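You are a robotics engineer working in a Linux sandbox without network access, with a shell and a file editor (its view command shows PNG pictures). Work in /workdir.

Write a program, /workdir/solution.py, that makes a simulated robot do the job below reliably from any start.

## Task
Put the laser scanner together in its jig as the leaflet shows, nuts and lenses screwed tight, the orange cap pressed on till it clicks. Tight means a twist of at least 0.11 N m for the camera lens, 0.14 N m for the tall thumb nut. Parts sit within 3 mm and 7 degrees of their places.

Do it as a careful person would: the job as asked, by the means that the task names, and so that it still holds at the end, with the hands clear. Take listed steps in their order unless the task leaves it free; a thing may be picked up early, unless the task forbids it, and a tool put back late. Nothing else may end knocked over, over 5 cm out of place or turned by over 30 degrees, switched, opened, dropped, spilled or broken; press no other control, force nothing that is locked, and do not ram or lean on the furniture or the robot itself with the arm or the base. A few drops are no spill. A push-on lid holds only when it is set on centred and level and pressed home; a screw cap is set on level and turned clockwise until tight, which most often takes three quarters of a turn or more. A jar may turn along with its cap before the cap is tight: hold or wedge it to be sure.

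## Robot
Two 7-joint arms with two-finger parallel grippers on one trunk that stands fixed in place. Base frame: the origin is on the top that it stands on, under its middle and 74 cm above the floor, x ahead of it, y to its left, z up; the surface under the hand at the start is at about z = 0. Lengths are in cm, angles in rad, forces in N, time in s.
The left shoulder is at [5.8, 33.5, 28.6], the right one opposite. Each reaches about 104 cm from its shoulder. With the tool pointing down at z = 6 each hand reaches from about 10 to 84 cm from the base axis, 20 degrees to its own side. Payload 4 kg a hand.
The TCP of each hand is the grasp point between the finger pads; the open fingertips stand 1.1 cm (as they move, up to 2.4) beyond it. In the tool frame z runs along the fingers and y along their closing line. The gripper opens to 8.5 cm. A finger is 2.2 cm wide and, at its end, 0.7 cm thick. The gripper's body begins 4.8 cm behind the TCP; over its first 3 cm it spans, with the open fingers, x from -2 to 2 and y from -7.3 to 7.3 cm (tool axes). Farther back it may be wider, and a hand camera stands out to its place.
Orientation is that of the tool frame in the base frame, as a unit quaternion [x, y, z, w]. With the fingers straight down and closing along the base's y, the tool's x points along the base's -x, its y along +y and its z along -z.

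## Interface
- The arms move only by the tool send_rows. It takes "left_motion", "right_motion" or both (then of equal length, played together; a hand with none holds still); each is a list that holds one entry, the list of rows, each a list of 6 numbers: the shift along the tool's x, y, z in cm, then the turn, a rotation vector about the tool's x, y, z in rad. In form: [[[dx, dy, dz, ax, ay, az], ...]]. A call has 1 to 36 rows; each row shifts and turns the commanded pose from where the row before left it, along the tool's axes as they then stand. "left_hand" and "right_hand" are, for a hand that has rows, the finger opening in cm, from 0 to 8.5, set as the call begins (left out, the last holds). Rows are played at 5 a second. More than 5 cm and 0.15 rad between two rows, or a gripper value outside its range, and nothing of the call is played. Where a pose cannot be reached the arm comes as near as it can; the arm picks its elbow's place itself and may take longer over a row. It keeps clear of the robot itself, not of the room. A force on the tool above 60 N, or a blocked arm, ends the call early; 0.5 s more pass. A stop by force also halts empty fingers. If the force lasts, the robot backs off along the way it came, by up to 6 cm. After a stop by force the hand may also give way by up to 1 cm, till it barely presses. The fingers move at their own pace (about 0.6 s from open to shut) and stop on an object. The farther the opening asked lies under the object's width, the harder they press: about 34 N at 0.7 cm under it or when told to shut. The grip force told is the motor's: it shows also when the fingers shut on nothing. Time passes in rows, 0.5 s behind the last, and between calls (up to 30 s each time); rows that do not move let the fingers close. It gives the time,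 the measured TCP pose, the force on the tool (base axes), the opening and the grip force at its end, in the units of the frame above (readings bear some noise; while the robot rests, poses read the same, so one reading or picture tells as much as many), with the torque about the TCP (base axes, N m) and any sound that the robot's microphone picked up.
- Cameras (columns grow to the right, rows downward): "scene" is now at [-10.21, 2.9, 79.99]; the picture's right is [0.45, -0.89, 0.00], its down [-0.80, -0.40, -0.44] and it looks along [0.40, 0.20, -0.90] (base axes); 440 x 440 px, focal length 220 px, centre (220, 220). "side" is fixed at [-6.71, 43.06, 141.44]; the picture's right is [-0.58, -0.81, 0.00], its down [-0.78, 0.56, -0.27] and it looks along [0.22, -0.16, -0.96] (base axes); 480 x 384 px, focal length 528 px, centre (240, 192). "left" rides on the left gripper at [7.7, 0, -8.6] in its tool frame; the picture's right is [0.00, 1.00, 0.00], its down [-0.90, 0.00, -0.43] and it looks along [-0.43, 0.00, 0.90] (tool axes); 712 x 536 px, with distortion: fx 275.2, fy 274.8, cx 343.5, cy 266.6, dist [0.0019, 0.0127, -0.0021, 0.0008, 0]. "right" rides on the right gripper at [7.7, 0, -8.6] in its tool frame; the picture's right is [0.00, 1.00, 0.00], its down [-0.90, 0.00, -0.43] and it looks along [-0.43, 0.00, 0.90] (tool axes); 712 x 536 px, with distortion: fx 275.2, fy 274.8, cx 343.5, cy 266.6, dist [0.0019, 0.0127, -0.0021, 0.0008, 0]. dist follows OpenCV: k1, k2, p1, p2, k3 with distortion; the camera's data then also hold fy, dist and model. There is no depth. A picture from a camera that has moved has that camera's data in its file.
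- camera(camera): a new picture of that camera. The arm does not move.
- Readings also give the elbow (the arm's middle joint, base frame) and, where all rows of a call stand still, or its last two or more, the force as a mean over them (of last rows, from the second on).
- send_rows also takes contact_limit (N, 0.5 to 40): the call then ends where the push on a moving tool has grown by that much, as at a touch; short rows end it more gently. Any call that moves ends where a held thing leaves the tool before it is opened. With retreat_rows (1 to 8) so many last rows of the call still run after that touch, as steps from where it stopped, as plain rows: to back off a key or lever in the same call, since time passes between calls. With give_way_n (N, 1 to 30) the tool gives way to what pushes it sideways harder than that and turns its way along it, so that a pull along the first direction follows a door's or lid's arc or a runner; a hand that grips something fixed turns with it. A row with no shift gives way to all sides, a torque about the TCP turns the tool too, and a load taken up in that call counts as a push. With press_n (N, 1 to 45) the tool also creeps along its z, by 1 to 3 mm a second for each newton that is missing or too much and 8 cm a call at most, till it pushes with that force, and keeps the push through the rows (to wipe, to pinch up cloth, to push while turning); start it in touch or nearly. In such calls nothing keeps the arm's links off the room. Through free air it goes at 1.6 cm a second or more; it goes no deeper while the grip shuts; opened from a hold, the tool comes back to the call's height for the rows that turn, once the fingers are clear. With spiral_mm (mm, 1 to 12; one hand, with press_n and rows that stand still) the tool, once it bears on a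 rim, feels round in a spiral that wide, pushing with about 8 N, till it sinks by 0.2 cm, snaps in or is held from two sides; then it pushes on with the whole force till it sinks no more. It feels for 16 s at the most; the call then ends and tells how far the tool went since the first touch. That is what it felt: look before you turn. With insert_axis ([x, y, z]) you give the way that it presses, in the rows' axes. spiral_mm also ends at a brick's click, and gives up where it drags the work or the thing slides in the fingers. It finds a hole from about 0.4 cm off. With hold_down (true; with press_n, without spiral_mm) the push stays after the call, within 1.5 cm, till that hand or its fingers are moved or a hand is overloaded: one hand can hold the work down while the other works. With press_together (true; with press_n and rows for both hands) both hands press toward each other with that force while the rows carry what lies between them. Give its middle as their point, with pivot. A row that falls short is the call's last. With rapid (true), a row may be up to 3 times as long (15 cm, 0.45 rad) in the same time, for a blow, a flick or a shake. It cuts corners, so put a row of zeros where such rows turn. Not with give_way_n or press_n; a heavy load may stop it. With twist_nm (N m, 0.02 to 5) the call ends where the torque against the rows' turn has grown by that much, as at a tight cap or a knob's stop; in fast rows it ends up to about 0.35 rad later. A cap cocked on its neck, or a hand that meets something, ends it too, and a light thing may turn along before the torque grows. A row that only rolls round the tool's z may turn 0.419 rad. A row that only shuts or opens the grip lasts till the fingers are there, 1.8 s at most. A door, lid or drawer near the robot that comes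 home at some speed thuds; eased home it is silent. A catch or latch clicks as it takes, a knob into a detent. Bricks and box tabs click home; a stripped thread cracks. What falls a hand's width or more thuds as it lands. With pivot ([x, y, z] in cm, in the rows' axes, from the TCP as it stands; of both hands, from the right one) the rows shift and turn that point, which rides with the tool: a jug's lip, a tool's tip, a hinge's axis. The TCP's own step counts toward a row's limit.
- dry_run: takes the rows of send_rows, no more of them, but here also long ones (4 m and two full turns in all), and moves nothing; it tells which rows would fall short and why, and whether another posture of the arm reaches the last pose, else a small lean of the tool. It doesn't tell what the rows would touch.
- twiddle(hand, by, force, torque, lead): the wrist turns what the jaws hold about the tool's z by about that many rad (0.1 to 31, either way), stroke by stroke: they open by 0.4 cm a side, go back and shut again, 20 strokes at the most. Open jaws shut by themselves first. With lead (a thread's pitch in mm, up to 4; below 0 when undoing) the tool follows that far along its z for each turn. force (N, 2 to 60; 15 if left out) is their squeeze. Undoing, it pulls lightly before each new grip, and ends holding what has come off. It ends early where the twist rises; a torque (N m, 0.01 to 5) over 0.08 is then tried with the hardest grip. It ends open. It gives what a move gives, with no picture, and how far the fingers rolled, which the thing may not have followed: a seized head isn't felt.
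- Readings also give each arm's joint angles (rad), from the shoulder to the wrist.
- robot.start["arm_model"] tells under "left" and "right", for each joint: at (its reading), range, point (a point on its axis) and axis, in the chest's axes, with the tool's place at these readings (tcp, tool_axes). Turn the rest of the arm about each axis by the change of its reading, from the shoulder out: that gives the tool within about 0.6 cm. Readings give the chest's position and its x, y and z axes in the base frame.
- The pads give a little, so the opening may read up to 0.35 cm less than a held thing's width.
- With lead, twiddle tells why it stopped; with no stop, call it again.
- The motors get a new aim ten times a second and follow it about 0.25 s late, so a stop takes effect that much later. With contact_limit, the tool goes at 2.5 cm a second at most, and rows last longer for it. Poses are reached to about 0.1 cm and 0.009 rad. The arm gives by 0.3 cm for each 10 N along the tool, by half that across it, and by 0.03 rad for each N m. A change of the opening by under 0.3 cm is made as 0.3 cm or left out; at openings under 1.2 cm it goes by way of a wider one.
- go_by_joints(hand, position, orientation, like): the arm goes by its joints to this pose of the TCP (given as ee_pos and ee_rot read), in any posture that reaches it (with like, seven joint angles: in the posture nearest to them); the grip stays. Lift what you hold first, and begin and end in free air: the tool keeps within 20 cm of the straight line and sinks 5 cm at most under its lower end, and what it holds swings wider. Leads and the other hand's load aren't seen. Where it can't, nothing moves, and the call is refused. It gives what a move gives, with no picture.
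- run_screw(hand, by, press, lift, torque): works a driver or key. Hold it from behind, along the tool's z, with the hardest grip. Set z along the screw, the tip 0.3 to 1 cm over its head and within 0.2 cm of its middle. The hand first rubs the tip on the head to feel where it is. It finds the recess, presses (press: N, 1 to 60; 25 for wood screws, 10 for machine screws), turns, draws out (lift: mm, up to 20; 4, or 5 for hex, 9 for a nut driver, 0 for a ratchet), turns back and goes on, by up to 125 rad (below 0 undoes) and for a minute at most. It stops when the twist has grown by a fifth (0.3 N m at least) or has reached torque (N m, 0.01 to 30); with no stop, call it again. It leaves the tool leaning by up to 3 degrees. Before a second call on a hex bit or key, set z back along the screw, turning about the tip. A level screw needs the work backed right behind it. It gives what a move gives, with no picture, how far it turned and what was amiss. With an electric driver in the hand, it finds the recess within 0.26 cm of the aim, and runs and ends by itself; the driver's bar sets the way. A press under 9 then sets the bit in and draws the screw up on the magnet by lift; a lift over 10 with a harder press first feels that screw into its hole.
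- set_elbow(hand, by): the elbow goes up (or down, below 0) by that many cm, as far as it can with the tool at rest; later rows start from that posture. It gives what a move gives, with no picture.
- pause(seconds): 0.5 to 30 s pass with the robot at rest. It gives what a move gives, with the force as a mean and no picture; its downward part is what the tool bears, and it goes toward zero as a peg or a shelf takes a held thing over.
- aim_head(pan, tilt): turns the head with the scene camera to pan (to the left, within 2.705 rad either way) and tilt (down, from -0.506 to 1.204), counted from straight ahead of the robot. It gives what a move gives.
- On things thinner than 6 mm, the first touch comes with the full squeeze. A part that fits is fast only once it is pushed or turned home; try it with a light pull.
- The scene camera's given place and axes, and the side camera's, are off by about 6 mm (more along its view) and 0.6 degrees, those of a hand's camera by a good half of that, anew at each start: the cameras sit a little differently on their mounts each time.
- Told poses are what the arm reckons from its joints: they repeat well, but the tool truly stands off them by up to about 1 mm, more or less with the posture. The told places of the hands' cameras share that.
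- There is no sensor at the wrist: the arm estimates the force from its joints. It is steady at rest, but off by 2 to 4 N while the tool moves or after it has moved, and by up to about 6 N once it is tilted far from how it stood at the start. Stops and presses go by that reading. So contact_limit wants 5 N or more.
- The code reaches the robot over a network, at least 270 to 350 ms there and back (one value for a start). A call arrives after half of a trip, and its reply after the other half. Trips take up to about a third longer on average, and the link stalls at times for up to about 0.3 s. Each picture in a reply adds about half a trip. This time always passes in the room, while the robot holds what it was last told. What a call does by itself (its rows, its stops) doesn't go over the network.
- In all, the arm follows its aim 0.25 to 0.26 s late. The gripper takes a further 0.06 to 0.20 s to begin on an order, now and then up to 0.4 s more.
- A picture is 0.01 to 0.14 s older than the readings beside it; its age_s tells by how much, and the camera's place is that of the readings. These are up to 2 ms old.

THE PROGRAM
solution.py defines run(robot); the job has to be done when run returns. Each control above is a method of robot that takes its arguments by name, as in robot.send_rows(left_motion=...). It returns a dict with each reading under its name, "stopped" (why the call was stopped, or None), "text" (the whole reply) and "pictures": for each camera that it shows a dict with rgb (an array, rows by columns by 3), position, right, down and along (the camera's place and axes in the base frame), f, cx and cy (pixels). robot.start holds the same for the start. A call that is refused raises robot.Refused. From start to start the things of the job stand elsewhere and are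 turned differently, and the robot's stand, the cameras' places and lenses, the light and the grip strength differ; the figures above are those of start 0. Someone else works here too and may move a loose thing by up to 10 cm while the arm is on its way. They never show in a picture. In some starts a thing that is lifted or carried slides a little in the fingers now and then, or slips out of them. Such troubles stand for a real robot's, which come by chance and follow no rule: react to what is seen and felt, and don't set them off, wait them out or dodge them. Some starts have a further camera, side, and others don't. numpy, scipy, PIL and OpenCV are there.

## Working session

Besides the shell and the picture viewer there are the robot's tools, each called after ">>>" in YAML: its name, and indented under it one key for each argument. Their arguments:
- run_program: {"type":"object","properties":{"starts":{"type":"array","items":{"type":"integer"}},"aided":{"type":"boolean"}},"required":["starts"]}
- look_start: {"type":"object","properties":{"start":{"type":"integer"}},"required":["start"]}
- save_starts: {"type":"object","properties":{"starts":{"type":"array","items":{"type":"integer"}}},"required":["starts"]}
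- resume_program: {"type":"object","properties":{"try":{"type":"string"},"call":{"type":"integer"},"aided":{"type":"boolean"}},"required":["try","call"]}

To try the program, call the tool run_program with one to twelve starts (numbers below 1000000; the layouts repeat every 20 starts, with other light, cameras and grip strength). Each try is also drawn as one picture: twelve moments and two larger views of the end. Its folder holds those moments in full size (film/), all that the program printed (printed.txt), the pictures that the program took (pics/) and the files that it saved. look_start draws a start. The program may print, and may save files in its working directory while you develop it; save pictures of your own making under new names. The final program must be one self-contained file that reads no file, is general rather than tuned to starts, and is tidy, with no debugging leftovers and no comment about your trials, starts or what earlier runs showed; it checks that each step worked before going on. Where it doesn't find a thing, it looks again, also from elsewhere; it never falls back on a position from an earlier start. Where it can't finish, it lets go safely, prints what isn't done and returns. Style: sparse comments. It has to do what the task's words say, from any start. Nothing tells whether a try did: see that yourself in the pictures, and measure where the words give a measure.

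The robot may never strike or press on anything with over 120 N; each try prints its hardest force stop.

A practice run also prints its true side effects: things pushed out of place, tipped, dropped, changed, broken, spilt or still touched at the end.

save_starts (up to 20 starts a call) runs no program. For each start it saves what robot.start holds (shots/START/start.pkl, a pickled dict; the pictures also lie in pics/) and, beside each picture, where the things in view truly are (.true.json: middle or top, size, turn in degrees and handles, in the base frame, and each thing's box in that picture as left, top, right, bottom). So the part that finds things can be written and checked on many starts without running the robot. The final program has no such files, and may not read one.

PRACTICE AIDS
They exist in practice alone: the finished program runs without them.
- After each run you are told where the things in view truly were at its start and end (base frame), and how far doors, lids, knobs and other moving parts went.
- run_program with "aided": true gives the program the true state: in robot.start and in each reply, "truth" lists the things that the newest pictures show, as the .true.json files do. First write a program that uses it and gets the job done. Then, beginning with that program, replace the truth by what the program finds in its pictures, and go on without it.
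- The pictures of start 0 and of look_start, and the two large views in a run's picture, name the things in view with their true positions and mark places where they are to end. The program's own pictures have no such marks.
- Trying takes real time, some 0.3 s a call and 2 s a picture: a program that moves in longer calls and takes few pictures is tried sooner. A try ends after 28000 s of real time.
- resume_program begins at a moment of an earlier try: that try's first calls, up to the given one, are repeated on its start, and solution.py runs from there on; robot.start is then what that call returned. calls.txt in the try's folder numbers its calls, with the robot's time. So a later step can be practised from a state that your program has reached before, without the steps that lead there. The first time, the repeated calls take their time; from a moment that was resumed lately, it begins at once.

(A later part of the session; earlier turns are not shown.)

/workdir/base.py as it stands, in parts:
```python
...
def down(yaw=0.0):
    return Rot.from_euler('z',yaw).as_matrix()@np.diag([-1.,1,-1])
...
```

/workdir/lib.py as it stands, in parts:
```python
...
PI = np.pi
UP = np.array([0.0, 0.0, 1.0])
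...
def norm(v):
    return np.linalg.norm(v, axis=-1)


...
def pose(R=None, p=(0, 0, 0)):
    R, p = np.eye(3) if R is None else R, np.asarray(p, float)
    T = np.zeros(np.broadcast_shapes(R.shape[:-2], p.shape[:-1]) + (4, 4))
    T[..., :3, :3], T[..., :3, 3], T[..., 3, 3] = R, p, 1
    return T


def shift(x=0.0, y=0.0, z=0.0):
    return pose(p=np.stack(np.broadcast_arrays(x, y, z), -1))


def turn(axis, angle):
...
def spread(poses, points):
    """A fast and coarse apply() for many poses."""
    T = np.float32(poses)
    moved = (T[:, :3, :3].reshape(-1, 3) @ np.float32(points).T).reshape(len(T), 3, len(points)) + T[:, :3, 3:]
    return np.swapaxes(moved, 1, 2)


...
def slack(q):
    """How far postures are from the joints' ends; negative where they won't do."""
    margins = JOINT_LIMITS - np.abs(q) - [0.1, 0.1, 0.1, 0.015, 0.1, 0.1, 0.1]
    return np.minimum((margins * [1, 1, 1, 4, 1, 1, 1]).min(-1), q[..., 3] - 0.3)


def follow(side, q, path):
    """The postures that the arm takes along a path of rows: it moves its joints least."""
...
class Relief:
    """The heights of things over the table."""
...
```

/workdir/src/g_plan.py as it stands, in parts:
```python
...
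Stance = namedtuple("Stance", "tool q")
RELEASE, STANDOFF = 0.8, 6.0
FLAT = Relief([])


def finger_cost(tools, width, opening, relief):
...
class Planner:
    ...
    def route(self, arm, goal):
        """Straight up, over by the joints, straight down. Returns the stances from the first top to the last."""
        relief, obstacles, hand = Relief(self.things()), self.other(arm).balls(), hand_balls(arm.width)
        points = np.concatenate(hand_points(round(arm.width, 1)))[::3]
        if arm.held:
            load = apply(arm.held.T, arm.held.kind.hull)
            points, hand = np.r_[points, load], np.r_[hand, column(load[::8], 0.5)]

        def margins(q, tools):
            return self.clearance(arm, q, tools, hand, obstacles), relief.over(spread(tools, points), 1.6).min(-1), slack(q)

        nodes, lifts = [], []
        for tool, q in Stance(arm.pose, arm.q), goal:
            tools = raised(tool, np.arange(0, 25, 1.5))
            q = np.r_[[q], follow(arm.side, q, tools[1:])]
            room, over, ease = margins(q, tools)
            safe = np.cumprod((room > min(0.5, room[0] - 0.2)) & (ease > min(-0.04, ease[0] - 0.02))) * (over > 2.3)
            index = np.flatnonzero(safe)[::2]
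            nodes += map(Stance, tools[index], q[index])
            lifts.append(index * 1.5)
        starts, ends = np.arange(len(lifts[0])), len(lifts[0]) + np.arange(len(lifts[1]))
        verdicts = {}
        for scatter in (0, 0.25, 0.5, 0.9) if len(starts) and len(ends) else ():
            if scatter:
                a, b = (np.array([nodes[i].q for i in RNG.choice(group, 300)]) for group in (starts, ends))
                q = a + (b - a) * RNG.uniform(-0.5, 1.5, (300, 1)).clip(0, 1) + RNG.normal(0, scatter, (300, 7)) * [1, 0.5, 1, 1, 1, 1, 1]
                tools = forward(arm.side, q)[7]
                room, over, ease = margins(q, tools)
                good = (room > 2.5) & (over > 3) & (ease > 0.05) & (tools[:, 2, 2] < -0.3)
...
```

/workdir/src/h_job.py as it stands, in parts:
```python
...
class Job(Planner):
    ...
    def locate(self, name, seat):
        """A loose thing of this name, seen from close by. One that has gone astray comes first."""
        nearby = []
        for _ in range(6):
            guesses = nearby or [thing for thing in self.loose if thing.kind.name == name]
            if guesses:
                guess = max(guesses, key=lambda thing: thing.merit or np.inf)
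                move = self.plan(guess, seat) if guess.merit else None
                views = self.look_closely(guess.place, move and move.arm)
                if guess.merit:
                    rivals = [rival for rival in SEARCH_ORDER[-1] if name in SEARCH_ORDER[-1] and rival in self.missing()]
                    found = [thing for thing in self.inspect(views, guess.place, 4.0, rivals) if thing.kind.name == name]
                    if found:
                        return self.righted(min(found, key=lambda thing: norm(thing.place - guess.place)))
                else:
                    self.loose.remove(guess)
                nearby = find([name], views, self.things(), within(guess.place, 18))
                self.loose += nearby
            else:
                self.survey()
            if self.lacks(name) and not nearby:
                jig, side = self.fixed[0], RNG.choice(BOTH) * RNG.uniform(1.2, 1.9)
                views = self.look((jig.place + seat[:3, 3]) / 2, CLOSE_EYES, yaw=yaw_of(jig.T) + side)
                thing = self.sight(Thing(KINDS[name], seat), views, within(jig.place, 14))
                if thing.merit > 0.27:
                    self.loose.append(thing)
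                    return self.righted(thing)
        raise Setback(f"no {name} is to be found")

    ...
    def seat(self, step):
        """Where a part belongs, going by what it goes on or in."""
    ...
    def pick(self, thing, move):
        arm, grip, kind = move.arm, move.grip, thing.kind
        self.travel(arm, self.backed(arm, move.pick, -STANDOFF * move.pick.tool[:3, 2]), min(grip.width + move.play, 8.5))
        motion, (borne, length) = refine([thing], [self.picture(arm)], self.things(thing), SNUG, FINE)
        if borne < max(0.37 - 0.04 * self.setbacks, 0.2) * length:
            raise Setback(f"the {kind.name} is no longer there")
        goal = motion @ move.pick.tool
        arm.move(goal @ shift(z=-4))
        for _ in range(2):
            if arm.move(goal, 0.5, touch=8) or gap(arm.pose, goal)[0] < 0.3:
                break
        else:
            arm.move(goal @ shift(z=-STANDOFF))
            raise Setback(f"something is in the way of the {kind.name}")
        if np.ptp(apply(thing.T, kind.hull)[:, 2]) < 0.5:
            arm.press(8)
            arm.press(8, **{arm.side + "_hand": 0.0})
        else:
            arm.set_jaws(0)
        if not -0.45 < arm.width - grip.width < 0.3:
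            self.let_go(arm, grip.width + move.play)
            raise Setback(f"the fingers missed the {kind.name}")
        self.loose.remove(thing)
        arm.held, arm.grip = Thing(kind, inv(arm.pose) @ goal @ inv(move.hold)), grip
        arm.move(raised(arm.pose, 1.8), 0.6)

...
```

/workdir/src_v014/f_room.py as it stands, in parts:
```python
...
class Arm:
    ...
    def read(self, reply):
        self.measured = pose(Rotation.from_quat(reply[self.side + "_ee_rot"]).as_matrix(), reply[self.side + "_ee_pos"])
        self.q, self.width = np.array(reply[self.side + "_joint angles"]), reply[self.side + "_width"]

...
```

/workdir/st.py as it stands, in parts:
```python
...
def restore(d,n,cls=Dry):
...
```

```bash
cd /workdir && cat src/e_vision.py; cat build.py dev_hook.py
```

```text
# ---------------------------------------------------------------- pictures

def lookup(image, u, v, mode=cv2.INTER_LINEAR):
    return cv2.remap(image, np.float32(u), np.float32(v), mode)


def colour_odds():
    """For each colour code, the log likelihood of each colour against that of a pixel at large."""
    a, b, light = grid(*[1.5 * np.sinh((np.arange(56) - 27.5) / 6.2)] * 2, 3.85 + np.arange(32) / 10)

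    def likelihood(a0, b0, slant, length, width, level, scatter):
        z = (a - a0 + 1j * (b - b0)) * np.exp(-1j * slant)
        chroma = (1 + ((z.real / length) ** 2 + (z.imag / width) ** 2) / 4) ** -3 / (length * width)
        return chroma * (1 + ((light - level) / scatter) ** 2 / 8) ** -4.5 / scatter

    density = [0.85 * likelihood(*plain) + 0.15 * likelihood(*TINTED.get(name, plain)) for name, plain in COLOURS.items()]
    anything = 0.3 * density[0] + 0.15 * density[1] + 0.35 * density[2] + 0.2 * np.mean(density, 0) + 2e-4
    return np.float32(np.log(np.array(density) / anything))


ODDS = colour_odds()


def colour_codes(rgb):
    """Code the pixels by colour, with the green mat as the measure of light and cast."""
    r, g, b = sample = np.float32(rgb[:rgb.shape[0] * 2 // 3:4, ::4]).reshape(-1, 3).T
    mat = (g > 1.1 * r) & (g < 1.9 * r) & (g > b) & (g > 60) & (g < 250)
    gain = MAT_RGB / np.median(sample[:, mat], 1) if mat.mean() > 0.03 else np.ones(3)
    r, g, b = np.moveaxis(np.float32(rgb) * np.float32(gain), -1, 0)
    burnt = [(rgb[..., 1] > 251) & pale for pale in (rgb[..., 0] > 225, r > 0.68 * g)]
    total = r + g + b + 45
    i, j = (np.clip(np.arcsinh(np.select(burnt, known, 100 * (c - g) / total) / 1.5) * 6.2 + 28, 0, 55).astype(np.int32)
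            for c, *known in zip((r, b), COLOURS["white"], COLOURS["mat"]))
    return (i * 56 + j) * 32 + np.clip(np.log(total) * 10 - 38, 0, 31).astype(np.int32)


class View:
    """A picture without distortion. Its camera is at carrier @ mount; calibration refines mount in place."""

    def __init__(self, picture, mount=None, width=None):
        self.f = np.array([picture["f"], picture.get("fy", picture["f"])])
        self.centre = np.array([picture["cx"], picture["cy"]])
        self.rgb = np.ascontiguousarray(picture["rgb"])
        self.clear = np.ones(self.rgb.shape[:2], np.uint8)
        if picture.get("dist") is not None:
            K = np.r_[np.c_[np.diag(self.f), self.centre], [UP]]
            self.rgb, self.clear = (cv2.undistort(a, K, np.asarray(picture["dist"], float)) for a in (self.rgb, self.clear))
        axes = Rotation.from_matrix(np.transpose([picture[k] for k in ("right", "down", "along")])).as_matrix()
        self.mount = np.eye(4) if mount is None else mount
        self.carrier = pose(axes, picture["position"]) @ (np.eye(4) if mount is None else inv(MOUNT))
        if width is not None:
            for x0, x1, corners in gripper_pieces(width)[:9]:
                self.hide(apply(self.carrier, np.array([(x, y, z) for x in (x0, x1) for y, z in corners])))
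        self.clear = cv2.erode(self.clear, np.ones((9, 9), np.uint8), borderValue=0)
        self.codes = colour_codes(self.rgb)

    def silhouette(self, points):
        """The pixels of the convex body with these corners."""
        seen = apply(inv(self.camera), points)
        before, behind = seen[seen[:, 2] > 1], seen[seen[:, 2] <= 1, None]
        cuts = behind + (before - behind) * (1 - behind[..., 2:]) / (before - behind)[..., 2:]
        mask = np.zeros_like(self.clear)
        if len(before):
            corners = np.int32(np.round(self.pixels(np.r_[before, cuts.reshape(-1, 3)])))
            cv2.fillConvexPoly(mask, cv2.convexHull(corners), 1)
        return mask

    def hide(self, points):
        self.clear[self.silhouette(points) > 0] = 0

    @property
    def camera(self):
        return self.carrier @ self.mount

    def pixels(self, seen):
        return seen[..., :2] / np.maximum(seen[..., 2:], 0.5) * self.f + self.centre

    def project(self, points):
        return self.pixels(apply(inv(self.camera), points))

    def index(self, uv):
        return tuple(np.moveaxis(np.clip(uv[..., ::-1] + 0.5, 0, np.array(self.clear.shape) - 1).astype(int), -1, 0))

    def shows(self, uv):
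        return self.clear[self.index(uv)] > 0

    def rays(self, uv):
        return unit(column((uv - self.centre) / self.f, 1.0)) @ self.camera[:3, :3].T

    def explained(self, things):
        """For each pixel, how well it has a colour that the things put there or close by."""
        rows = [np.zeros((0, 4))]
        for thing in things:
            seen, skin = inv(self.camera) @ thing.T, thing.kind.skin
            if self.shows(self.pixels(apply(seen, thing.kind.hull))).any():
                facing = np.sum((inv(seen)[:3, 3] - skin[:, :3]) * skin[:, 3:6], 1) > 0
                rows.append(np.c_[apply(seen, skin[facing, :3]), thing.kind.paint[facing]])
        rows = np.concatenate(rows)
        rows = rows[np.argsort(-rows[:, 2])]
        i, j = self.index(self.pixels(rows[:, :3]))
        paint = np.zeros(np.array(self.codes.shape) // 3 + 1, np.uint8)
        paint[i // 3, j // 3] = rows[:, 3]
        odds = np.zeros(self.codes.shape, np.float32)
        for colour in np.unique(paint)[1:]:
            near = cv2.dilate(np.uint8(paint == colour), np.ones((3, 3))).repeat(3, 0).repeat(3, 1)
            where = near[:odds.shape[0], :odds.shape[1]] > 0
            odds[where] = np.maximum(odds[where], ODDS[colour, self.codes[where]] + 1)
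        return odds


def colour_at(points, colour, views):
    """The evidence in the views that these points have that colour."""
    odds = ODDS[list(COLOURS).index(colour)]
    return sum(np.tanh(odds[view.codes[view.index(uv)]] / 2) @ view.shows(uv) for view in views for uv in [view.project(points)])


class EdgeMatch:
    """The steps in colour found across the visible edges of a shape in one view."""

    def __init__(self, view, shape, T, reach, others=()):
        self.view, self.shape = view, shape
        seen = inv(view.camera) @ T
        self.eye = inv(seen)[:3, 3]
        edges = shape.edges(self.eye)
        uv = view.pixels(apply(seen, edges[:, :3]))
        tangent = view.pixels(apply(seen, edges[:, :3] + 0.01 * edges[:, 3:])) - uv
        index = np.flatnonzero(view.shows(uv))
        for other, U in [(shape, T), *others]:
            points = apply(inv(U) @ T, edges[index, :3])
            index = index[~other.blocks(points, unit((inv(U) @ view.camera)[:3, 3] - points))]
        self.index, self.points, self.uv = index, edges[index, :3], uv[index]
        along = unit(tangent[index])
        self.normal = along[:, ::-1] * [-1, 1]
        self.scale = view.f[0] / np.maximum(apply(seen, self.points)[:, 2], 1)
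        self.length = np.minimum(norm(tangent[index]) * 100 * shape.spacing / 3, 1)
        self.offsets = self.strengths = np.zeros((len(index), 1))
        if len(index):
            n = int(2 * reach * np.median(self.scale)) + 7
            at = self.uv[:, None] + np.arange(-n, n + 1)[:, None] * 0.5 * self.normal[:, None]
            colours = sum(np.float32(lookup(view.rgb, *np.moveaxis(at + k * along[:, None], -1, 0))) for k in (-1.2, 0, 1.2))
            colours = np.sqrt(colours / 3 + 12)
            step = norm(colours[:, 4:] + colours[:, 3:-1] - colours[:, 1:-3] - colours[:, :-4]) / 2
            a, b, c = step[:, :-2], step[:, 1:-1], step[:, 2:]
            peak = (b >= a) & (b > c) & view.shows(at[:, 3:-3])
            self.offsets = 0.5 * (np.arange(3 - n, n - 2) + peak * 0.5 * (a - c) / np.minimum(a - 2 * b + c, -1e-6))
            self.strengths = peak * b * b / (b * b + 0.25)

    def moved(self, seen, points=None):
        """How many pixels the edges lie across from where they were matched."""
        uv = self.view.pixels(apply(seen, self.points if points is None else points))
        return np.sum((uv - self.uv) * self.normal, -1)

    def targets(self, now, tolerance):
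        """For each edge point the likeliest step, and its weight."""
        sigma = np.maximum(tolerance * self.scale, 0.7)[:, None]
        weights = self.strengths * np.exp(-0.5 * ((self.offsets - now[:, None]) / sigma) ** 2)
        best = np.arange(len(now)), weights.argmax(1)
        return self.offsets[best], weights[best] * self.length


def solve_edges(matches, seen, sigma, spent, reach):
    """The parameters x at which the poses seen(x), one for each match, put the edges on their steps.

    spent + x is held near zero, with the standard deviations sigma.
    """
    x = np.zeros(len(sigma))
    probes = np.r_[[x], 1e-3 * np.eye(len(x))]
    for tolerance in np.geomspace(reach / 1.5, 0.03, 6):
        H, g = np.diag(sigma ** -2.0), -(spent + x) * sigma ** -2.0
        for match, T in zip(matches, seen(x + probes)):
            now = match.moved(T)
            target, weight = match.targets(now[0], tolerance)
            J = (now[1:] - now[0]) * 1e3
            H, g = H + J * weight @ J.T, g + J * weight @ (target - now[0])
        x = x + np.linalg.solve(H, g)
    return x


# ---------------------------------------------------------------- finding things

class Evidence:
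    """How much more each pixel of a view looks like a kind's colours than like what is known to be there."""

    def __init__(self, view, kind, known, allowed, contest):
        self.view, self.kind, self.allowed = view, kind, allowed
        explained = contest * view.explained([thing for thing in known if not thing.kind.name.endswith("board")])
        colours, self.layer = np.unique(kind.colour, return_inverse=True)
        mat = ODDS[:2].max(0)
        odds = [2 * mat if c == 0 else np.maximum(3 * ODDS[c], -2 * np.exp(mat)) if kind.name.endswith("board") else ODDS[c]
                for c in colours]
        self.maps = np.int8([np.tanh((row.take(view.codes) - explained) / 2 + 0.15) * 120 for row in odds]) | 1
        self.maps *= (view.clear > 0) & ((explained == 0) | bool(kind.leans))
        K = np.r_[np.c_[np.diag(view.f), view.centre + 0.5], [UP]]
        self.matrix = np.float32(K @ inv(view.camera)[:3])

    def score(self, T, every=1, bare=True):
        """For each pose the evidence under its bare points, and the share of it that is in sight."""
        T = np.float32(T)
        eye = (np.float32(self.view.camera[:3, 3]) - T[:, :3, 3])[:, None] @ T[:, :3, :3]
        weights = self.kind.weights[(eye[:, 0] @ np.float32(EYES.T)).argmax(1), ::every]
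        x, y, z = np.moveaxis(spread(self.matrix @ T, self.kind.points[::every]), -1, 0)
        _, rows, columns = self.maps.shape
        z = np.maximum(z, 0.01)
        u, v = np.clip(x / z, 0, columns - 1).astype(np.int32), np.clip(y / z, 0, rows - 1).astype(np.int32)
        values = self.maps.take((np.int32(self.layer[::every] * rows) + v) * columns + u) * bare
        return np.array([np.sum(weights * values, 1) * every / 120, np.sum(weights * (values != 0), 1) / (weights.sum(1) + 1e-6)])

    def guesses(self, n, relief):
        """Poses at rest that put some point of the kind on some pixel of that point's colour."""
        kind = self.kind
        likely = np.maximum(self.maps[:, ::2, ::2] / np.float32(120), 0) ** 3
        likely[0] *= kind.colour.min() > 0
        eye, rays = self.view.camera[:3, 3], self.view.rays(2.0 * np.transpose(grid(*map(np.arange, likely.shape[1:])))[:, ::-1])
        ground = eye + rays * (eye[2] - 2) / np.maximum(-rays[:, 2:], 0.01)
        likely *= self.allowed(ground).reshape(likely.shape[1:])
        likely /= np.sqrt(likely.sum((1, 2), keepdims=True) + 20)
        layer, pixel = np.divmod(draw(likely.ravel() + 1e-9, n), len(rays))
        T, rays = kind.orientations(n), rays[pixel]
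        odds = kind.weights[((-rays[:, None] @ T[:, :3, :3])[:, 0] @ EYES.T).argmax(1)] + 1e-6
        point = kind.points[(odds * (self.layer == layer[:, None]) * RNG.random(odds.shape)).argmax(1)]
        offset = (T[:, :3, :3] @ point[..., None])[..., 0]
        T[:, 2, 3] = kind.shape.height / 2 + 0.4
        for _ in range(2):
            reach = (T[:, 2, 3] + offset[:, 2] - eye[2]) / np.minimum(rays[:, 2], -0.1)
            T[:, :2, 3] = (eye + reach[:, None] * rays - offset)[:, :2]
            T = relief.rested(kind, T)
        return T


def distinct(kind, T, scores, places, turns):
    """The best poses at so many places, with up to so many different turns at each."""
    kept, order = [], np.argsort(-scores)
    while len(order) and places:
        here = norm(T[order, :3, 3] - T[order[0], :3, 3]) < 1.2 + kind.shape.radius / 3
        local, order, places = order[here], order[~here], places - 1
        for _ in range(turns):
            if len(local):
                kept.append(local[0])
                local = local[kind.gap(T[local], T[local[0]])[1] > 0.4]
    return T[kept]


FREE, LEVEL = np.array([0.4, 0.4, 0.4, 0.3, 0.3, 0.3]), np.array([0.5, 0.5, 0.005, 1e-4, 1e-4, 0.3])


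def refine(things, views, others=(), sigma=FREE, reaches=(0.35, 0.18, 0.08), axes=np.eye(3)):
    """Fit things as one body to the edges in the views, with sigma along the axes.

    Returns the motion that does it, and the lengths of their edges borne out and in sight.
    """
    frame, motion, spent, pairs = pose(axes, things[0].place), np.eye(4), np.zeros(6), []
    for thing in things:
        hull = apply(thing.T, thing.kind.hull)
        near = [other for other in [*things, *others] if other is not thing
                and other.kind.shape.distance(apply(inv(other.T), hull[::4])).min() < 3]
        pairs += [(view, thing, near) for view in views if view.shows(view.project(hull)).any()]

    def after(step):
        return frame @ nudge(np.eye(4), spent + step) @ inv(frame)

    for reach in reaches:
        matches = [EdgeMatch(view, thing.kind.shape, motion @ thing.T, reach,
                             [(other.kind.shape, motion @ other.T if other in things else other.T) for other in near])
                   for view, thing, near in pairs]
        bodies = [(inv(view.camera), thing.T) for view, thing, _ in pairs]
        step = solve_edges(matches, lambda x: [A @ M @ T for M in [after(x)] for A, T in bodies], sigma, spent, reach)
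        motion, spent = after(step), spent + step
    support = [(match.targets(match.moved(A @ motion @ T), 0.03)[1].sum(), match.length.sum())
               for match, (A, T) in zip(matches, bodies)]
    return motion, np.sum(support + [(0, 5)], 0)


def pad_offset(view):
    """The shift of the camera that puts the light sides of the open pads where the picture has them."""
    shifts = np.transpose(grid(np.arange(-1, 1, 0.06), np.arange(-1, 1, 0.06), np.arange(-1.3, 1.3, 0.1)))
    y, z = grid(np.ravel([[4.33 * b, 4.47 * b, 4.88 * b, 5.02 * b] for b in BOTH]), [-2.7, -2.46, -1.6, -0.8, 0])
    uv = view.pixels(apply(inv(view.mount), np.c_[1.1 + 0 * y, y, z] - shifts[:, None]))
    light = np.log(9 + lookup(np.float32(view.rgb[..., 1]), uv[..., 0], uv[..., 1])).reshape(-1, 2, 4, 5)
    inside = light[:, :, 1:3, 1:]
    steps = [inside[:, :, 0] - light[:, :, 0, 1:], inside[:, :, 1] - light[:, :, 3, 1:], inside[..., 0] - light[:, :, 1:3, 0]]
< truncated lines 283-345 >
... 2, 1), turns + 3)
        steps = RNG.normal(size=(min(1800 // len(T), 50), len(T), 6)) * reach * np.r_[1, 1, 0.4, 1 / levers]
        steps *= (RNG.random(steps.shape) < 0.6) * [1, 1, 1, kind.leans > 0, kind.leans > 0, 1]
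        steps[0] = 0
        steps[..., 3:] = (T[:, :3, :3] @ steps[..., 3:, None])[..., 0]
        tries = nudge(np.tile(T, (len(steps), 1, 1)), steps.reshape(-1, 6))
        tries[len(T)::5] = judge.relief.rested(kind, kind.levelled(tries[len(T)::5]))
        scores = judge.score(tries, 3 if reach > 0.16 else 1).reshape(len(steps), -1)
        T, scores = tries[scores.argmax(0) * len(T) + np.arange(len(T))], scores.max(0)
    good = scores > 0.2 * max(scores.max(), 0)
    return list(distinct(kind, T[good], scores[good], places, turns))


def settle(judge, start):
    """Fits near a pose: a free one, and one that rests on a face."""
    kind, found = judge.kind, []
    if kind.leans:
        found.append(judge.fit(start))
        start = found[0].T
        if np.ptp(judge.relief.over(apply(start, kind.hull) * [1, 1, 0], 0.2)) < 0.1 and not judge.leeway:
            found[0].merit *= 0.85
    level = min((judge.relief.rested(kind, kind.levelled(start[None]), margin)[0] for margin in (-0.4, 0)),
                key=lambda T: gap(T, start)[0])
    if gap(level, start)[1] < 0.4 and not judge.leeway:
        found.append(judge.fit(level, LEVEL, (0.35, 0.18, 0.08) if kind.leans else (1.2, 0.5, 0.15)))
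        found[-1].merit *= 1.08
    return found


def search(judge, places, hints):
    """Look for a kind by its colours, then by its edges. Returns candidates with their merits."""
    kind, turns = judge.kind, 4 if judge.kind.leans else 1
    T = np.concatenate([e.guesses((2000 + 1000 * places) // len(judge.views), judge.relief) for e in judge.evidence])
    starts = climb(judge, T, np.geomspace(0.3 + kind.shape.radius / 6, 0.08, 12), places, turns)
    if not kind.leans:
        starts = [T @ turn("z", k * PI / 2) for T in starts for k in range(4)]
    if kind.spin == 4:
        starts += [T @ turn("z", PI / 4) for T in starts[::turns]]
    found = [thing for T in starts + [T for T in hints if judge.allowed(T[None, :3, 3])[0]] for thing in settle(judge, T)]
    for _ in range(2) if found and kind.leans and kind.shape.radius > 5 else ():
        best = max(found, key=lambda thing: thing.merit).T
        for T in climb(judge, best @ turn("z", [0, PI]), np.geomspace(0.7, 0.08, 8), 1, 2):
            found += settle(judge, T)
    if found and kind.faces[1]:
        best = max(found, key=lambda thing: thing.merit)
        for T in judge.relief.rested(kind, shift(*best.place) @ np.r_[turn("z", np.arange(10) * PI / 5) @ FACES[2], FACES[:2]]):
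            found.append(judge.fit(judge.fit(T, LEVEL, (0.7, 0.35)).T, LEVEL))
    return found


def separation(a, b, scale=1.0):
    """The least distance between two things; below 0 they run into each other."""
    return min(p.kind.shape.distance(apply(inv(p.T) @ q.T, scale * q.kind.hull)).min() for p, q in ((a, b), (b, a)))


def overlap(a, b):
    return separation(a, b, 0.9) < -0.1


def find(names, views, known, allowed, hints=(), least=0.2, contest=1.0):
    """Find the named things, letting them vie for the places."""
    hints = [*hints, *[Thing(KINDS[name], board.T @ T) for board in known if board.kind.name == "casing board"
                       for name, T in HOLDERS.items()]]
    candidates = []
    for kind in map(KINDS.get, dict.fromkeys(names if views else ())):
        starts = [hint.T for hint in hints if hint.kind is kind]
        candidates += search(Judge(kind, views, known, contest, allowed), names.count(kind.name) + 3, starts)
    found, names = [], list(names)
    for thing in sorted(candidates, key=lambda thing: -thing.merit):
        rivals = found + [twin for twin in known if twin.kind is thing.kind]
        if thing.merit > least and thing.kind.name in names and not any(
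                overlap(thing, other) or norm(thing.place - other.place) < 1.8 for other in rivals):
            found.append(thing)
            names.remove(thing.kind.name)
    return found
import sys,glob
src=''.join(open(f).read() for f in sorted(glob.glob('/workdir/src/*.py')))
open('/workdir/lib.py','w').write(src)
if len(sys.argv)>1:
    extra=''.join('\n'+open(f).read() for f in sys.argv[1:] if f!='final')
    open('/workdir/solution.py','w').write(src.rstrip('\n')+'\n'+extra)


# ================= dev hook =================
import os, pickle, time, traceback
np.set_printoptions(precision=2, suppress=True, linewidth=200)
_NAMES={'assembly jig':'jig','back shell':'shell','flat battery':'battery','circuit card':'card','front cover':'cover','laser module':'laser','camera module':'camera','lamp ring':'ring','camera lens':'lens','tall thumb nut':'nut','laser window cap':'cap','optics parts board':'optics board','casing parts board':'casing board','laser scanner leaflet':'leaflet'}
class _D: f=None; t=0; n=0; pic=-1; truth={}; ev=None; job=None; depth=0; now={}; armed=None; dropped=set(); fake=False; tstamp={}
def _log(*a): print(f'[{_D.n} t{_D.t:.0f} c{time.process_time():.0f}]'+'  '*_D.depth,*a,file=_D.f,flush=True)
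def _tp(name,t): return flat(*t['centre'],np.radians(t['yaw']))@(shift(0.7) if name=='shell' else np.eye(4))
def _vs(name,T):
    ts=_D.truth.get(name)
    s=f'{name} {T[:3,3]} tilt {np.degrees(tilt_of(T)):.0f}'
    if not ts: return s
    t=min(ts,key=lambda t:norm(_tp(name,t)[:3,3]-T[:3,3])); P=_tp(name,t); k=KINDS[name]
    y='' if not k.spin else f' dyaw {np.degrees(wrap((yaw_of(T)-yaw_of(P))*k.spin)/k.spin):.1f}'
    return s+f' | true tilt {t["tilt"]} err {(T-P)[:3,3]}{y}'
class _Proxy:
    def __init__(s,r): s.r=r; s.start=r.start; s.Refused=r.Refused
    def __getattr__(s,name):
        def f(**k):
            _D.n+=1
            try: r=getattr(s.r,name)(**k)
            except s.r.Refused as e: _log('REFUSED',name,e); raise
            _D.t=r.get('time_s',_D.t)
            if r.get('truth') is not None and name=='camera':
                new={}
                for t in r['truth']: new.setdefault(_NAMES.get(t['name'],t['name']),[]).append(t)
                _D.now=new
                for n,ts in new.items():
                    old=[o for o in _D.truth.get(n,[]) if all(norm(np.array(o['centre'])-t['centre'])>1 for t in ts)]
                    _D.truth[n]=(ts+old)[:2 if n in('camera','nut','ring','lens') else 1]
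            if name=='camera':
                _D.pic+=1
                for p in r['pictures'].values(): p['no']=_D.pic
            else:
                h=k.get('hand') or ('left' if 'left_motion' in k else 'right')
                extra=[l for l in r['text'].split('\n') if not l.startswith(('left_','right_','time_s','chest','head','joints allow','truth')) and 'joints allow' not in l]
                F=np.array(r[h+'_contact_force'])
                opts={a:b for a,b in k.items() if a not in('hand','position','orientation','like','left_motion','right_motion')}
                if r['stopped'] or opts or norm(F)>7 or any('heard' in l or 'reach' in l for l in extra):
                    _log('.',name,h,opts,'p',np.array(r[h+'_ee_pos']),'F',F.round(1),'w',r[h+'_width'],'g',r[h+'_gripper_force'],'STOP '+str(r['stopped']) if r['stopped'] else '',' | '.join(extra)[:330])
            return r
        return f
def _light(v): return dict(no=v.no,carrier=v.carrier,mount=v.mount.copy(),clear=np.packbits(v.clear>0),shape=v.clear.shape)
def _things(L): return [(t.kind.name,t.T.copy(),t.merit) for t in L]
def _event(what,views,**k):
    j=_D.job
    pickle.dump(dict(what=what,n=_D.n,views=[_light(v) for v in views],fixed=_things(j.fixed),placed=_things(j.placed),loose=_things(j.loose),truth=dict(_D.truth),now=getattr(_D,'now',{}),**k),_D.ev); _D.ev.flush()
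_vi=View.__init__
def _view_init(s,picture,*a,**k): _vi(s,picture,*a,**k); s.no=picture.get('no',-1)
View.__init__=_view_init
_find=find
def find(names,views,known,allowed,hints=(),least=0.2,contest=1.0):
    r=_find(names,views,known,allowed,hints,least,contest)
    if not names: return r
    _event('find',views,names=list(names),contest=contest,known=_things(known),hints=_things(hints),result=_things(r))
    _log('find',names,'pics',[v.no for v in views] if len(views)<5 else len(views))
    for t in r: _log(f'   {t.merit:.2f}',_vs(t.kind.name,t.T))
    return r
def _wrap(cls,name,before=None,after=None):
    f=getattr(cls,name)
    def g(s,*a,**k):
        if before: before(s,*a,**k)
        _D.depth+=1
        try: r=f(s,*a,**k)
        finally: _D.depth-=1
        if after: after(s,r,*a,**k)
        return r
    setattr(cls,name,g)
def _snap(j,step):
    _log('=== attempt',step.name,len(j.placed))
    st=dict(fixed=_things(j.fixed),placed=_things(j.placed),loose=_things(j.loose),room=j.room.__dict__,pic=_D.pic,
            arms=[dict(mount=a.mount,pose=a.pose,bias=a.bias,is_parked=a.is_parked,q=a.q) for a in j.arms])
    pickle.dump(st,open(f'state{_D.n}.pkl','wb'))
def _mv(m):
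    if m is None: return None
    return f'{m.arm.side} w{m.grip.width} play {m.play} cost {m.cost:.1f} lean {np.degrees(PI-tilt_of(m.pick.tool)):.0f} hold {inv(m.hold)[:3,3]} '+('seat' if m.outcome is None else f'table {m.outcome.tool[:3,3]} lean {np.degrees(PI-tilt_of(m.outcome.tool)):.0f}')
_wrap(Job,'carry',_snap)
_wrap(Job,'plan',after=lambda j,r,t,s:_log('plan',_mv(r)))
_wrap(Job,'furnish',after=lambda j,r,v:_log('room',j.room.far,j.room.right,j.room.left,j.room.leaflet,_D.truth.get('leaflet',[{}])[0].get('centre')))
_wrap(Job,'prepare',after=lambda j,r:[_log('jig',_vs('jig',j.fixed[0].T))]+[_log('mount',(a.mount-MOUNT)[:3,3],np.degrees(rotvec(a.mount@inv(MOUNT)))) for a in j.arms])
_wrap(Job,'recover',lambda j,e:_log('!!! SETBACK',type(e).__name__,e,'@',traceback.extract_tb(e.__traceback__)[1:][-3:] and [f.name for f in traceback.extract_tb(e.__traceback__) if f.name!='g']))
_wrap(Job,'align',lambda j,v,*a:(_event('align',v),setattr(_D,'old',j.fixed[0].T.copy())),lambda j,r,*a:_log(f'align dz {r:.2f} moved',(j.fixed[0].T-_D.old)[:2,3],_vs('jig',j.fixed[0].T)))
_wrap(Job,'sight_held',lambda j,a,v,*x:(_event('held',[v],tool=a.pose,held=_things([a.held]),width=a.grip.width),setattr(_D,'oldh',a.held.T.copy())),
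      lambda j,r,a,*x:_log('held','SLID' if r else '','moved',(a.held.T-_D.oldh)[:3,3],np.degrees(rotvec(a.held.T@inv(_D.oldh))).round(0),_vs(a.held.kind.name,a.pose@a.held.T)))
_wrap(Job,'lower',after=lambda j,r,a,t,*x,**k:_log(f'lower stopped {(a.pose-t)[2,3]:.2f} above'))
_wrap(Job,'sight',after=lambda j,r,*x:_log(f'sight {r.merit:.2f}',_vs(r.kind.name,r.T)))
_wrap(Job,'clearing',after=lambda j,r,*x:_log('clearing',r[0].kind.name,_mv(r[1])))
_wrap(Job,'review',after=lambda j,r,a,p:_log('verdict',r,'' if r==any(norm((_tp(p.kind.name,t)-p.T)[:3,3])<0.45 for t in _D.now.get(p.kind.name,[])) or not _D.now else '!!! REVIEW WRONG'))
for _n in ('pick','insert','set_down','screw','click','survey','put_aside'): _wrap(Job,_n,lambda j,*a,_n=_n,**k:_log(_n))
_refine=refine
def refine(things,views,others=(),*a,**k):
    r=_refine(things,views,others,*a,**k)
    if traceback.extract_stack(limit=2)[0].name=='find_jig': _log('jig support',r[1])
    if traceback.extract_stack(limit=2)[0].name=='pick':
        T=things[0].T; n=things[0].kind.name; U=r[0]@T
        _event('fit pick',views,T=T,name=n,known=_things(others)); _log(f'fit pick {r[1][0]/r[1][1]:.2f} pics',[v.no for v in views],'moved',(U-T)[:3,3],f'{np.degrees(KINDS[n].gap(U,T)[1]):.1f}deg',_vs(n,U))
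    return r
_fit=Judge.fit
def _jfit(s,T,*a,**k):
    r=_fit(s,T,*a,**k)
    caller=traceback.extract_stack(limit=2)[0].name
    if caller=='<listcomp>': caller=traceback.extract_stack(limit=3)[0].name
    if caller in('pick','sight'):
        _event('fit '+caller,s.views,T=T,name=s.kind.name,known=_things(s.known)); _log(f'fit {caller} {r.merit:.2f} pics',[v.no for v in s.views],'moved',(r.T-T)[:3,3],f'{np.degrees(s.kind.gap(r.T,T)[1]):.1f}deg',_vs(s.kind.name,r.T))
    return r
Judge.fit=_jfit
_ji=Job.__init__
def _jinit(s,*a): _ji(s,*a); _D.job=s
Job.__init__=_jinit
CAP=6
_START=int(os.getcwd().rsplit('start',1)[1]) if 'start' in os.getcwd() else 0
CHAOS=100<=_START<1000
_rec=Job.recover
def _recover(j,e):
    _rec(j,e)
    if j.setbacks>=CAP: raise Defeat('DEV CAP '+str(e))
Job.recover=_recover
_sv=Job.survey
def _survey(j):
    _D.tstamp['s']=_D.tstamp.get('s',0)+1
    if _D.tstamp['s']>6: raise Defeat('DEV too many surveys')
    _sv(j)
Job.survey=_survey
if CHAOS:
    _cr=np.random.default_rng(_START)
    def _drop(a):
        _log('CHAOS drop',a.held.kind.name,_D.armed,(a.pose@a.held.T)[:3,3]); _D.armed=None
        h,a.held=a.held,None; a.set_jaws(min(a.grip.width+1.0,8.5)); a.robot.pause(seconds=1); a.held=h
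        raise Slip(f'the {h.kind.name} slipped out')
    def _arm_chaos(j,r,thing,move):
        k=len(j.placed)
        if k not in _D.dropped and move.outcome is None:
            _D.dropped.add(k)
            if _cr.random()<(0.9 if thing.kind.name=='card' else 0.4): _D.armed=str(_cr.choice(['lift','early','way','hover'],p=[0.15,0.45,0.3,0.1]))
            if _START>=200: _D.armed=str(_cr.choice(['hover','near','way'],p=[0.4,0.5,0.1])) if _cr.random()<0.35 else None
        if _D.armed=='lift': _drop(move.arm)
    _wrap(Job,'pick',after=_arm_chaos)
    _sw=Arm.swing
    def _swing(a,q,T,*x):
        if a.held and _D.armed in('early','way'):
            q=a.q+(q-a.q)*(_cr.uniform(0.03,0.3) if _D.armed=='early' else _cr.uniform(0.3,0.95)); _sw(a,q,forward(a.side,q)[7]); _drop(a)
        _sw(a,q,T,*x)
    Arm.swing=_swing
    def _hovered(j,r,a,s):
        if _D.armed=='near':
            w=_cr.uniform(0,2*PI); d=_cr.uniform(0.2,3.5); a.move(shift(d*np.cos(w),d*np.sin(w),2)@a.pose)
        if _D.armed: _drop(a)
    _wrap(Job,'hover',after=_hovered)
    _tw=Arm.twiddle
    def _twiddle(a,by,*x):
        if by<0: _D.fake=True
        if _START%4==0 and not _D.fake and a.grip.kind.name==('lens' if _START%8 else 'nut') and by>3:
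            _tw(a,0.7,*x); a.stopped='fake torque asked'; return 0.7
        return _tw(a,by,*x)
    Arm.twiddle=_twiddle
RESUME=None
_run=run
def run(robot):
    _D.f=open('log.txt','w'); _D.ev=open('events.pkl','wb')
    if 'left_ee_pos' not in robot.start: robot.start=robot.pause(seconds=0.5)
    if RESUME:
        st=pickle.load(open(RESUME,'rb'))
        def prep(j):
            for k in('fixed','placed','loose'): setattr(j,k,[Thing(KINDS[n],T,m) for n,T,m in st[k]])
            j.room=Room.__new__(Room); j.room.__dict__.update(st['room'])
            for a,d in zip(j.arms,st['arms']): a.mount[:]=d['mount']; a.is_parked=d['is_parked']; a.parking=j.parking(a)
        Job.prepare=prep
    try: _run(_Proxy(robot))
    except BaseException: _log(traceback.format_exc()); raise
    finally:
        import resource
        _log('END placed',len(_D.job.placed),'rss',resource.getrusage(resource.RUSAGE_SELF).ru_maxrss//1024)
```

```bash
cd /workdir && cp -r src src_v018 && python - <<'E'
p='src/g_plan.py'; s=open(p).read()
old=s[s.index("        nodes, lifts = [], []\n"):s.index("        starts, ends = np.arange(len(lifts[0]))")]
new='''        nodes, lifts, heights = [], [], np.arange(0, 25, 1.5)
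        for tool, posture in Stance(arm.pose, arm.q), goal:
            for slope in SLOPES:
                tools = shift(*np.outer(slope, heights)) @ tool
                q = np.r_[[posture], follow(arm.side, posture, tools[1:])]
                room, over, ease = margins(q, tools)
                near = relief.over(spread(tools, points), 0.4).min(-1)
                free = (room > min(0.5, room[0] - 0.2)) & (ease > min(-0.04, ease[0] - 0.02)) & (near >= min(0.3, near[0]))
                index = np.flatnonzero(np.cumprod(free) * (over > 2.3))[::2]
                if len(index):
                    break
            nodes += map(Stance, tools[index], q[index])
            lifts.append(heights[index])
'''
s=s.replace(old,new)
s=s.replace('''"""Straight up, over by the joints, straight down. Returns the stances from the first top to the last."""''','''"""Up (aslant if need be), over by the joints, and down. Returns the stances from the first top to the last."""''')
s=s.replace('''FLAT = Relief([])
''','''FLAT = Relief([])
SLOPES = [UP] + [UP + slant * turn("z", k * PI / 4)[:3, 0] for slant in (0.4, 1.0) for k in range(8)]
''')
open(p,'w').write(s)
p='src/h_job.py'; s=open(p).read()
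s=s.replace('''guess = max(guesses, key=lambda thing: thing.merit or np.inf)''','''guess = max(guesses, key=lambda thing: (not thing.merit, norm(thing.place - seat[:3, 3]) < 8, thing.merit))''')
s=s.replace('''if not -0.45 < arm.width - grip.width < 0.3:''','''if not -0.45 < arm.width - grip.width < min(0.3 + 0.1 * self.setbacks, 0.6):''')
open(p,'w').write(s)
E
python build.py; cat > t56.py <<'E'
from st import *
j=restore('018_start211',294); arm=j.arms[1]; arm.width=8.5
import time
for goal in (arm.parking,):
    t=time.time(); r=j.route(arm,goal); print(time.time()-t, arm.pose[:3,3], [s.tool[:3,3] for s in r], [slack(s.q) for s in r])
E
python t56.py; grep -n "class Relief" -A45 src/*.py | cut -d- -f3- | head -70
```

```text
0.03887796401977539 [ 40.71 -46.36   5.72] [array([ 42.51, -46.36,  10.22]), array([ 48.26, -55.12,   8.23]), array([ 14., -68.,  22.])] [np.float64(0.13088188604279388), np.float64(1.2780968378342714), np.float64(0.9311570608766006)]
src/d_parts.py:136:class Relief:
    """The heights of things over the table."""
    CELL, CORNER, SIZE = 0.2, np.array([-15.0, -90.0]), (520, 1000)

    def __init__(self, things):
        self.heights = np.zeros(self.SIZE, np.float32)
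        for thing in things:
            points = apply(thing.T, thing.kind.skin[:, :3])
            np.maximum.at(self.heights.reshape(-1), self.cells(points), np.float32(points[:, 2]))
        self.grown = {}

    def cells(self, points):
        i, j = (np.clip((points[..., k] - self.CORNER[k]) / self.CELL, 0, self.SIZE[k] - 1).astype(int) for k in (0, 1))
        return i * self.SIZE[1] + j

    def over(self, points, margin):
        """The heights of points over the things, widened by the margin (below 0: narrowed)."""
        if margin not in self.grown:
            disc = cv2.getStructuringElement(cv2.MORPH_ELLIPSE, (2 * round(abs(margin) / self.CELL) + 1,) * 2)
            self.grown[margin] = (cv2.dilate if margin > 0 else cv2.erode)(self.heights, disc)
        return points[..., 2] - self.grown[margin].take(self.cells(points))

    def rested(self, kind, T, margin=-0.4):
        return raised(T, -self.over(spread(T, kind.hull), margin).min(-1))
```

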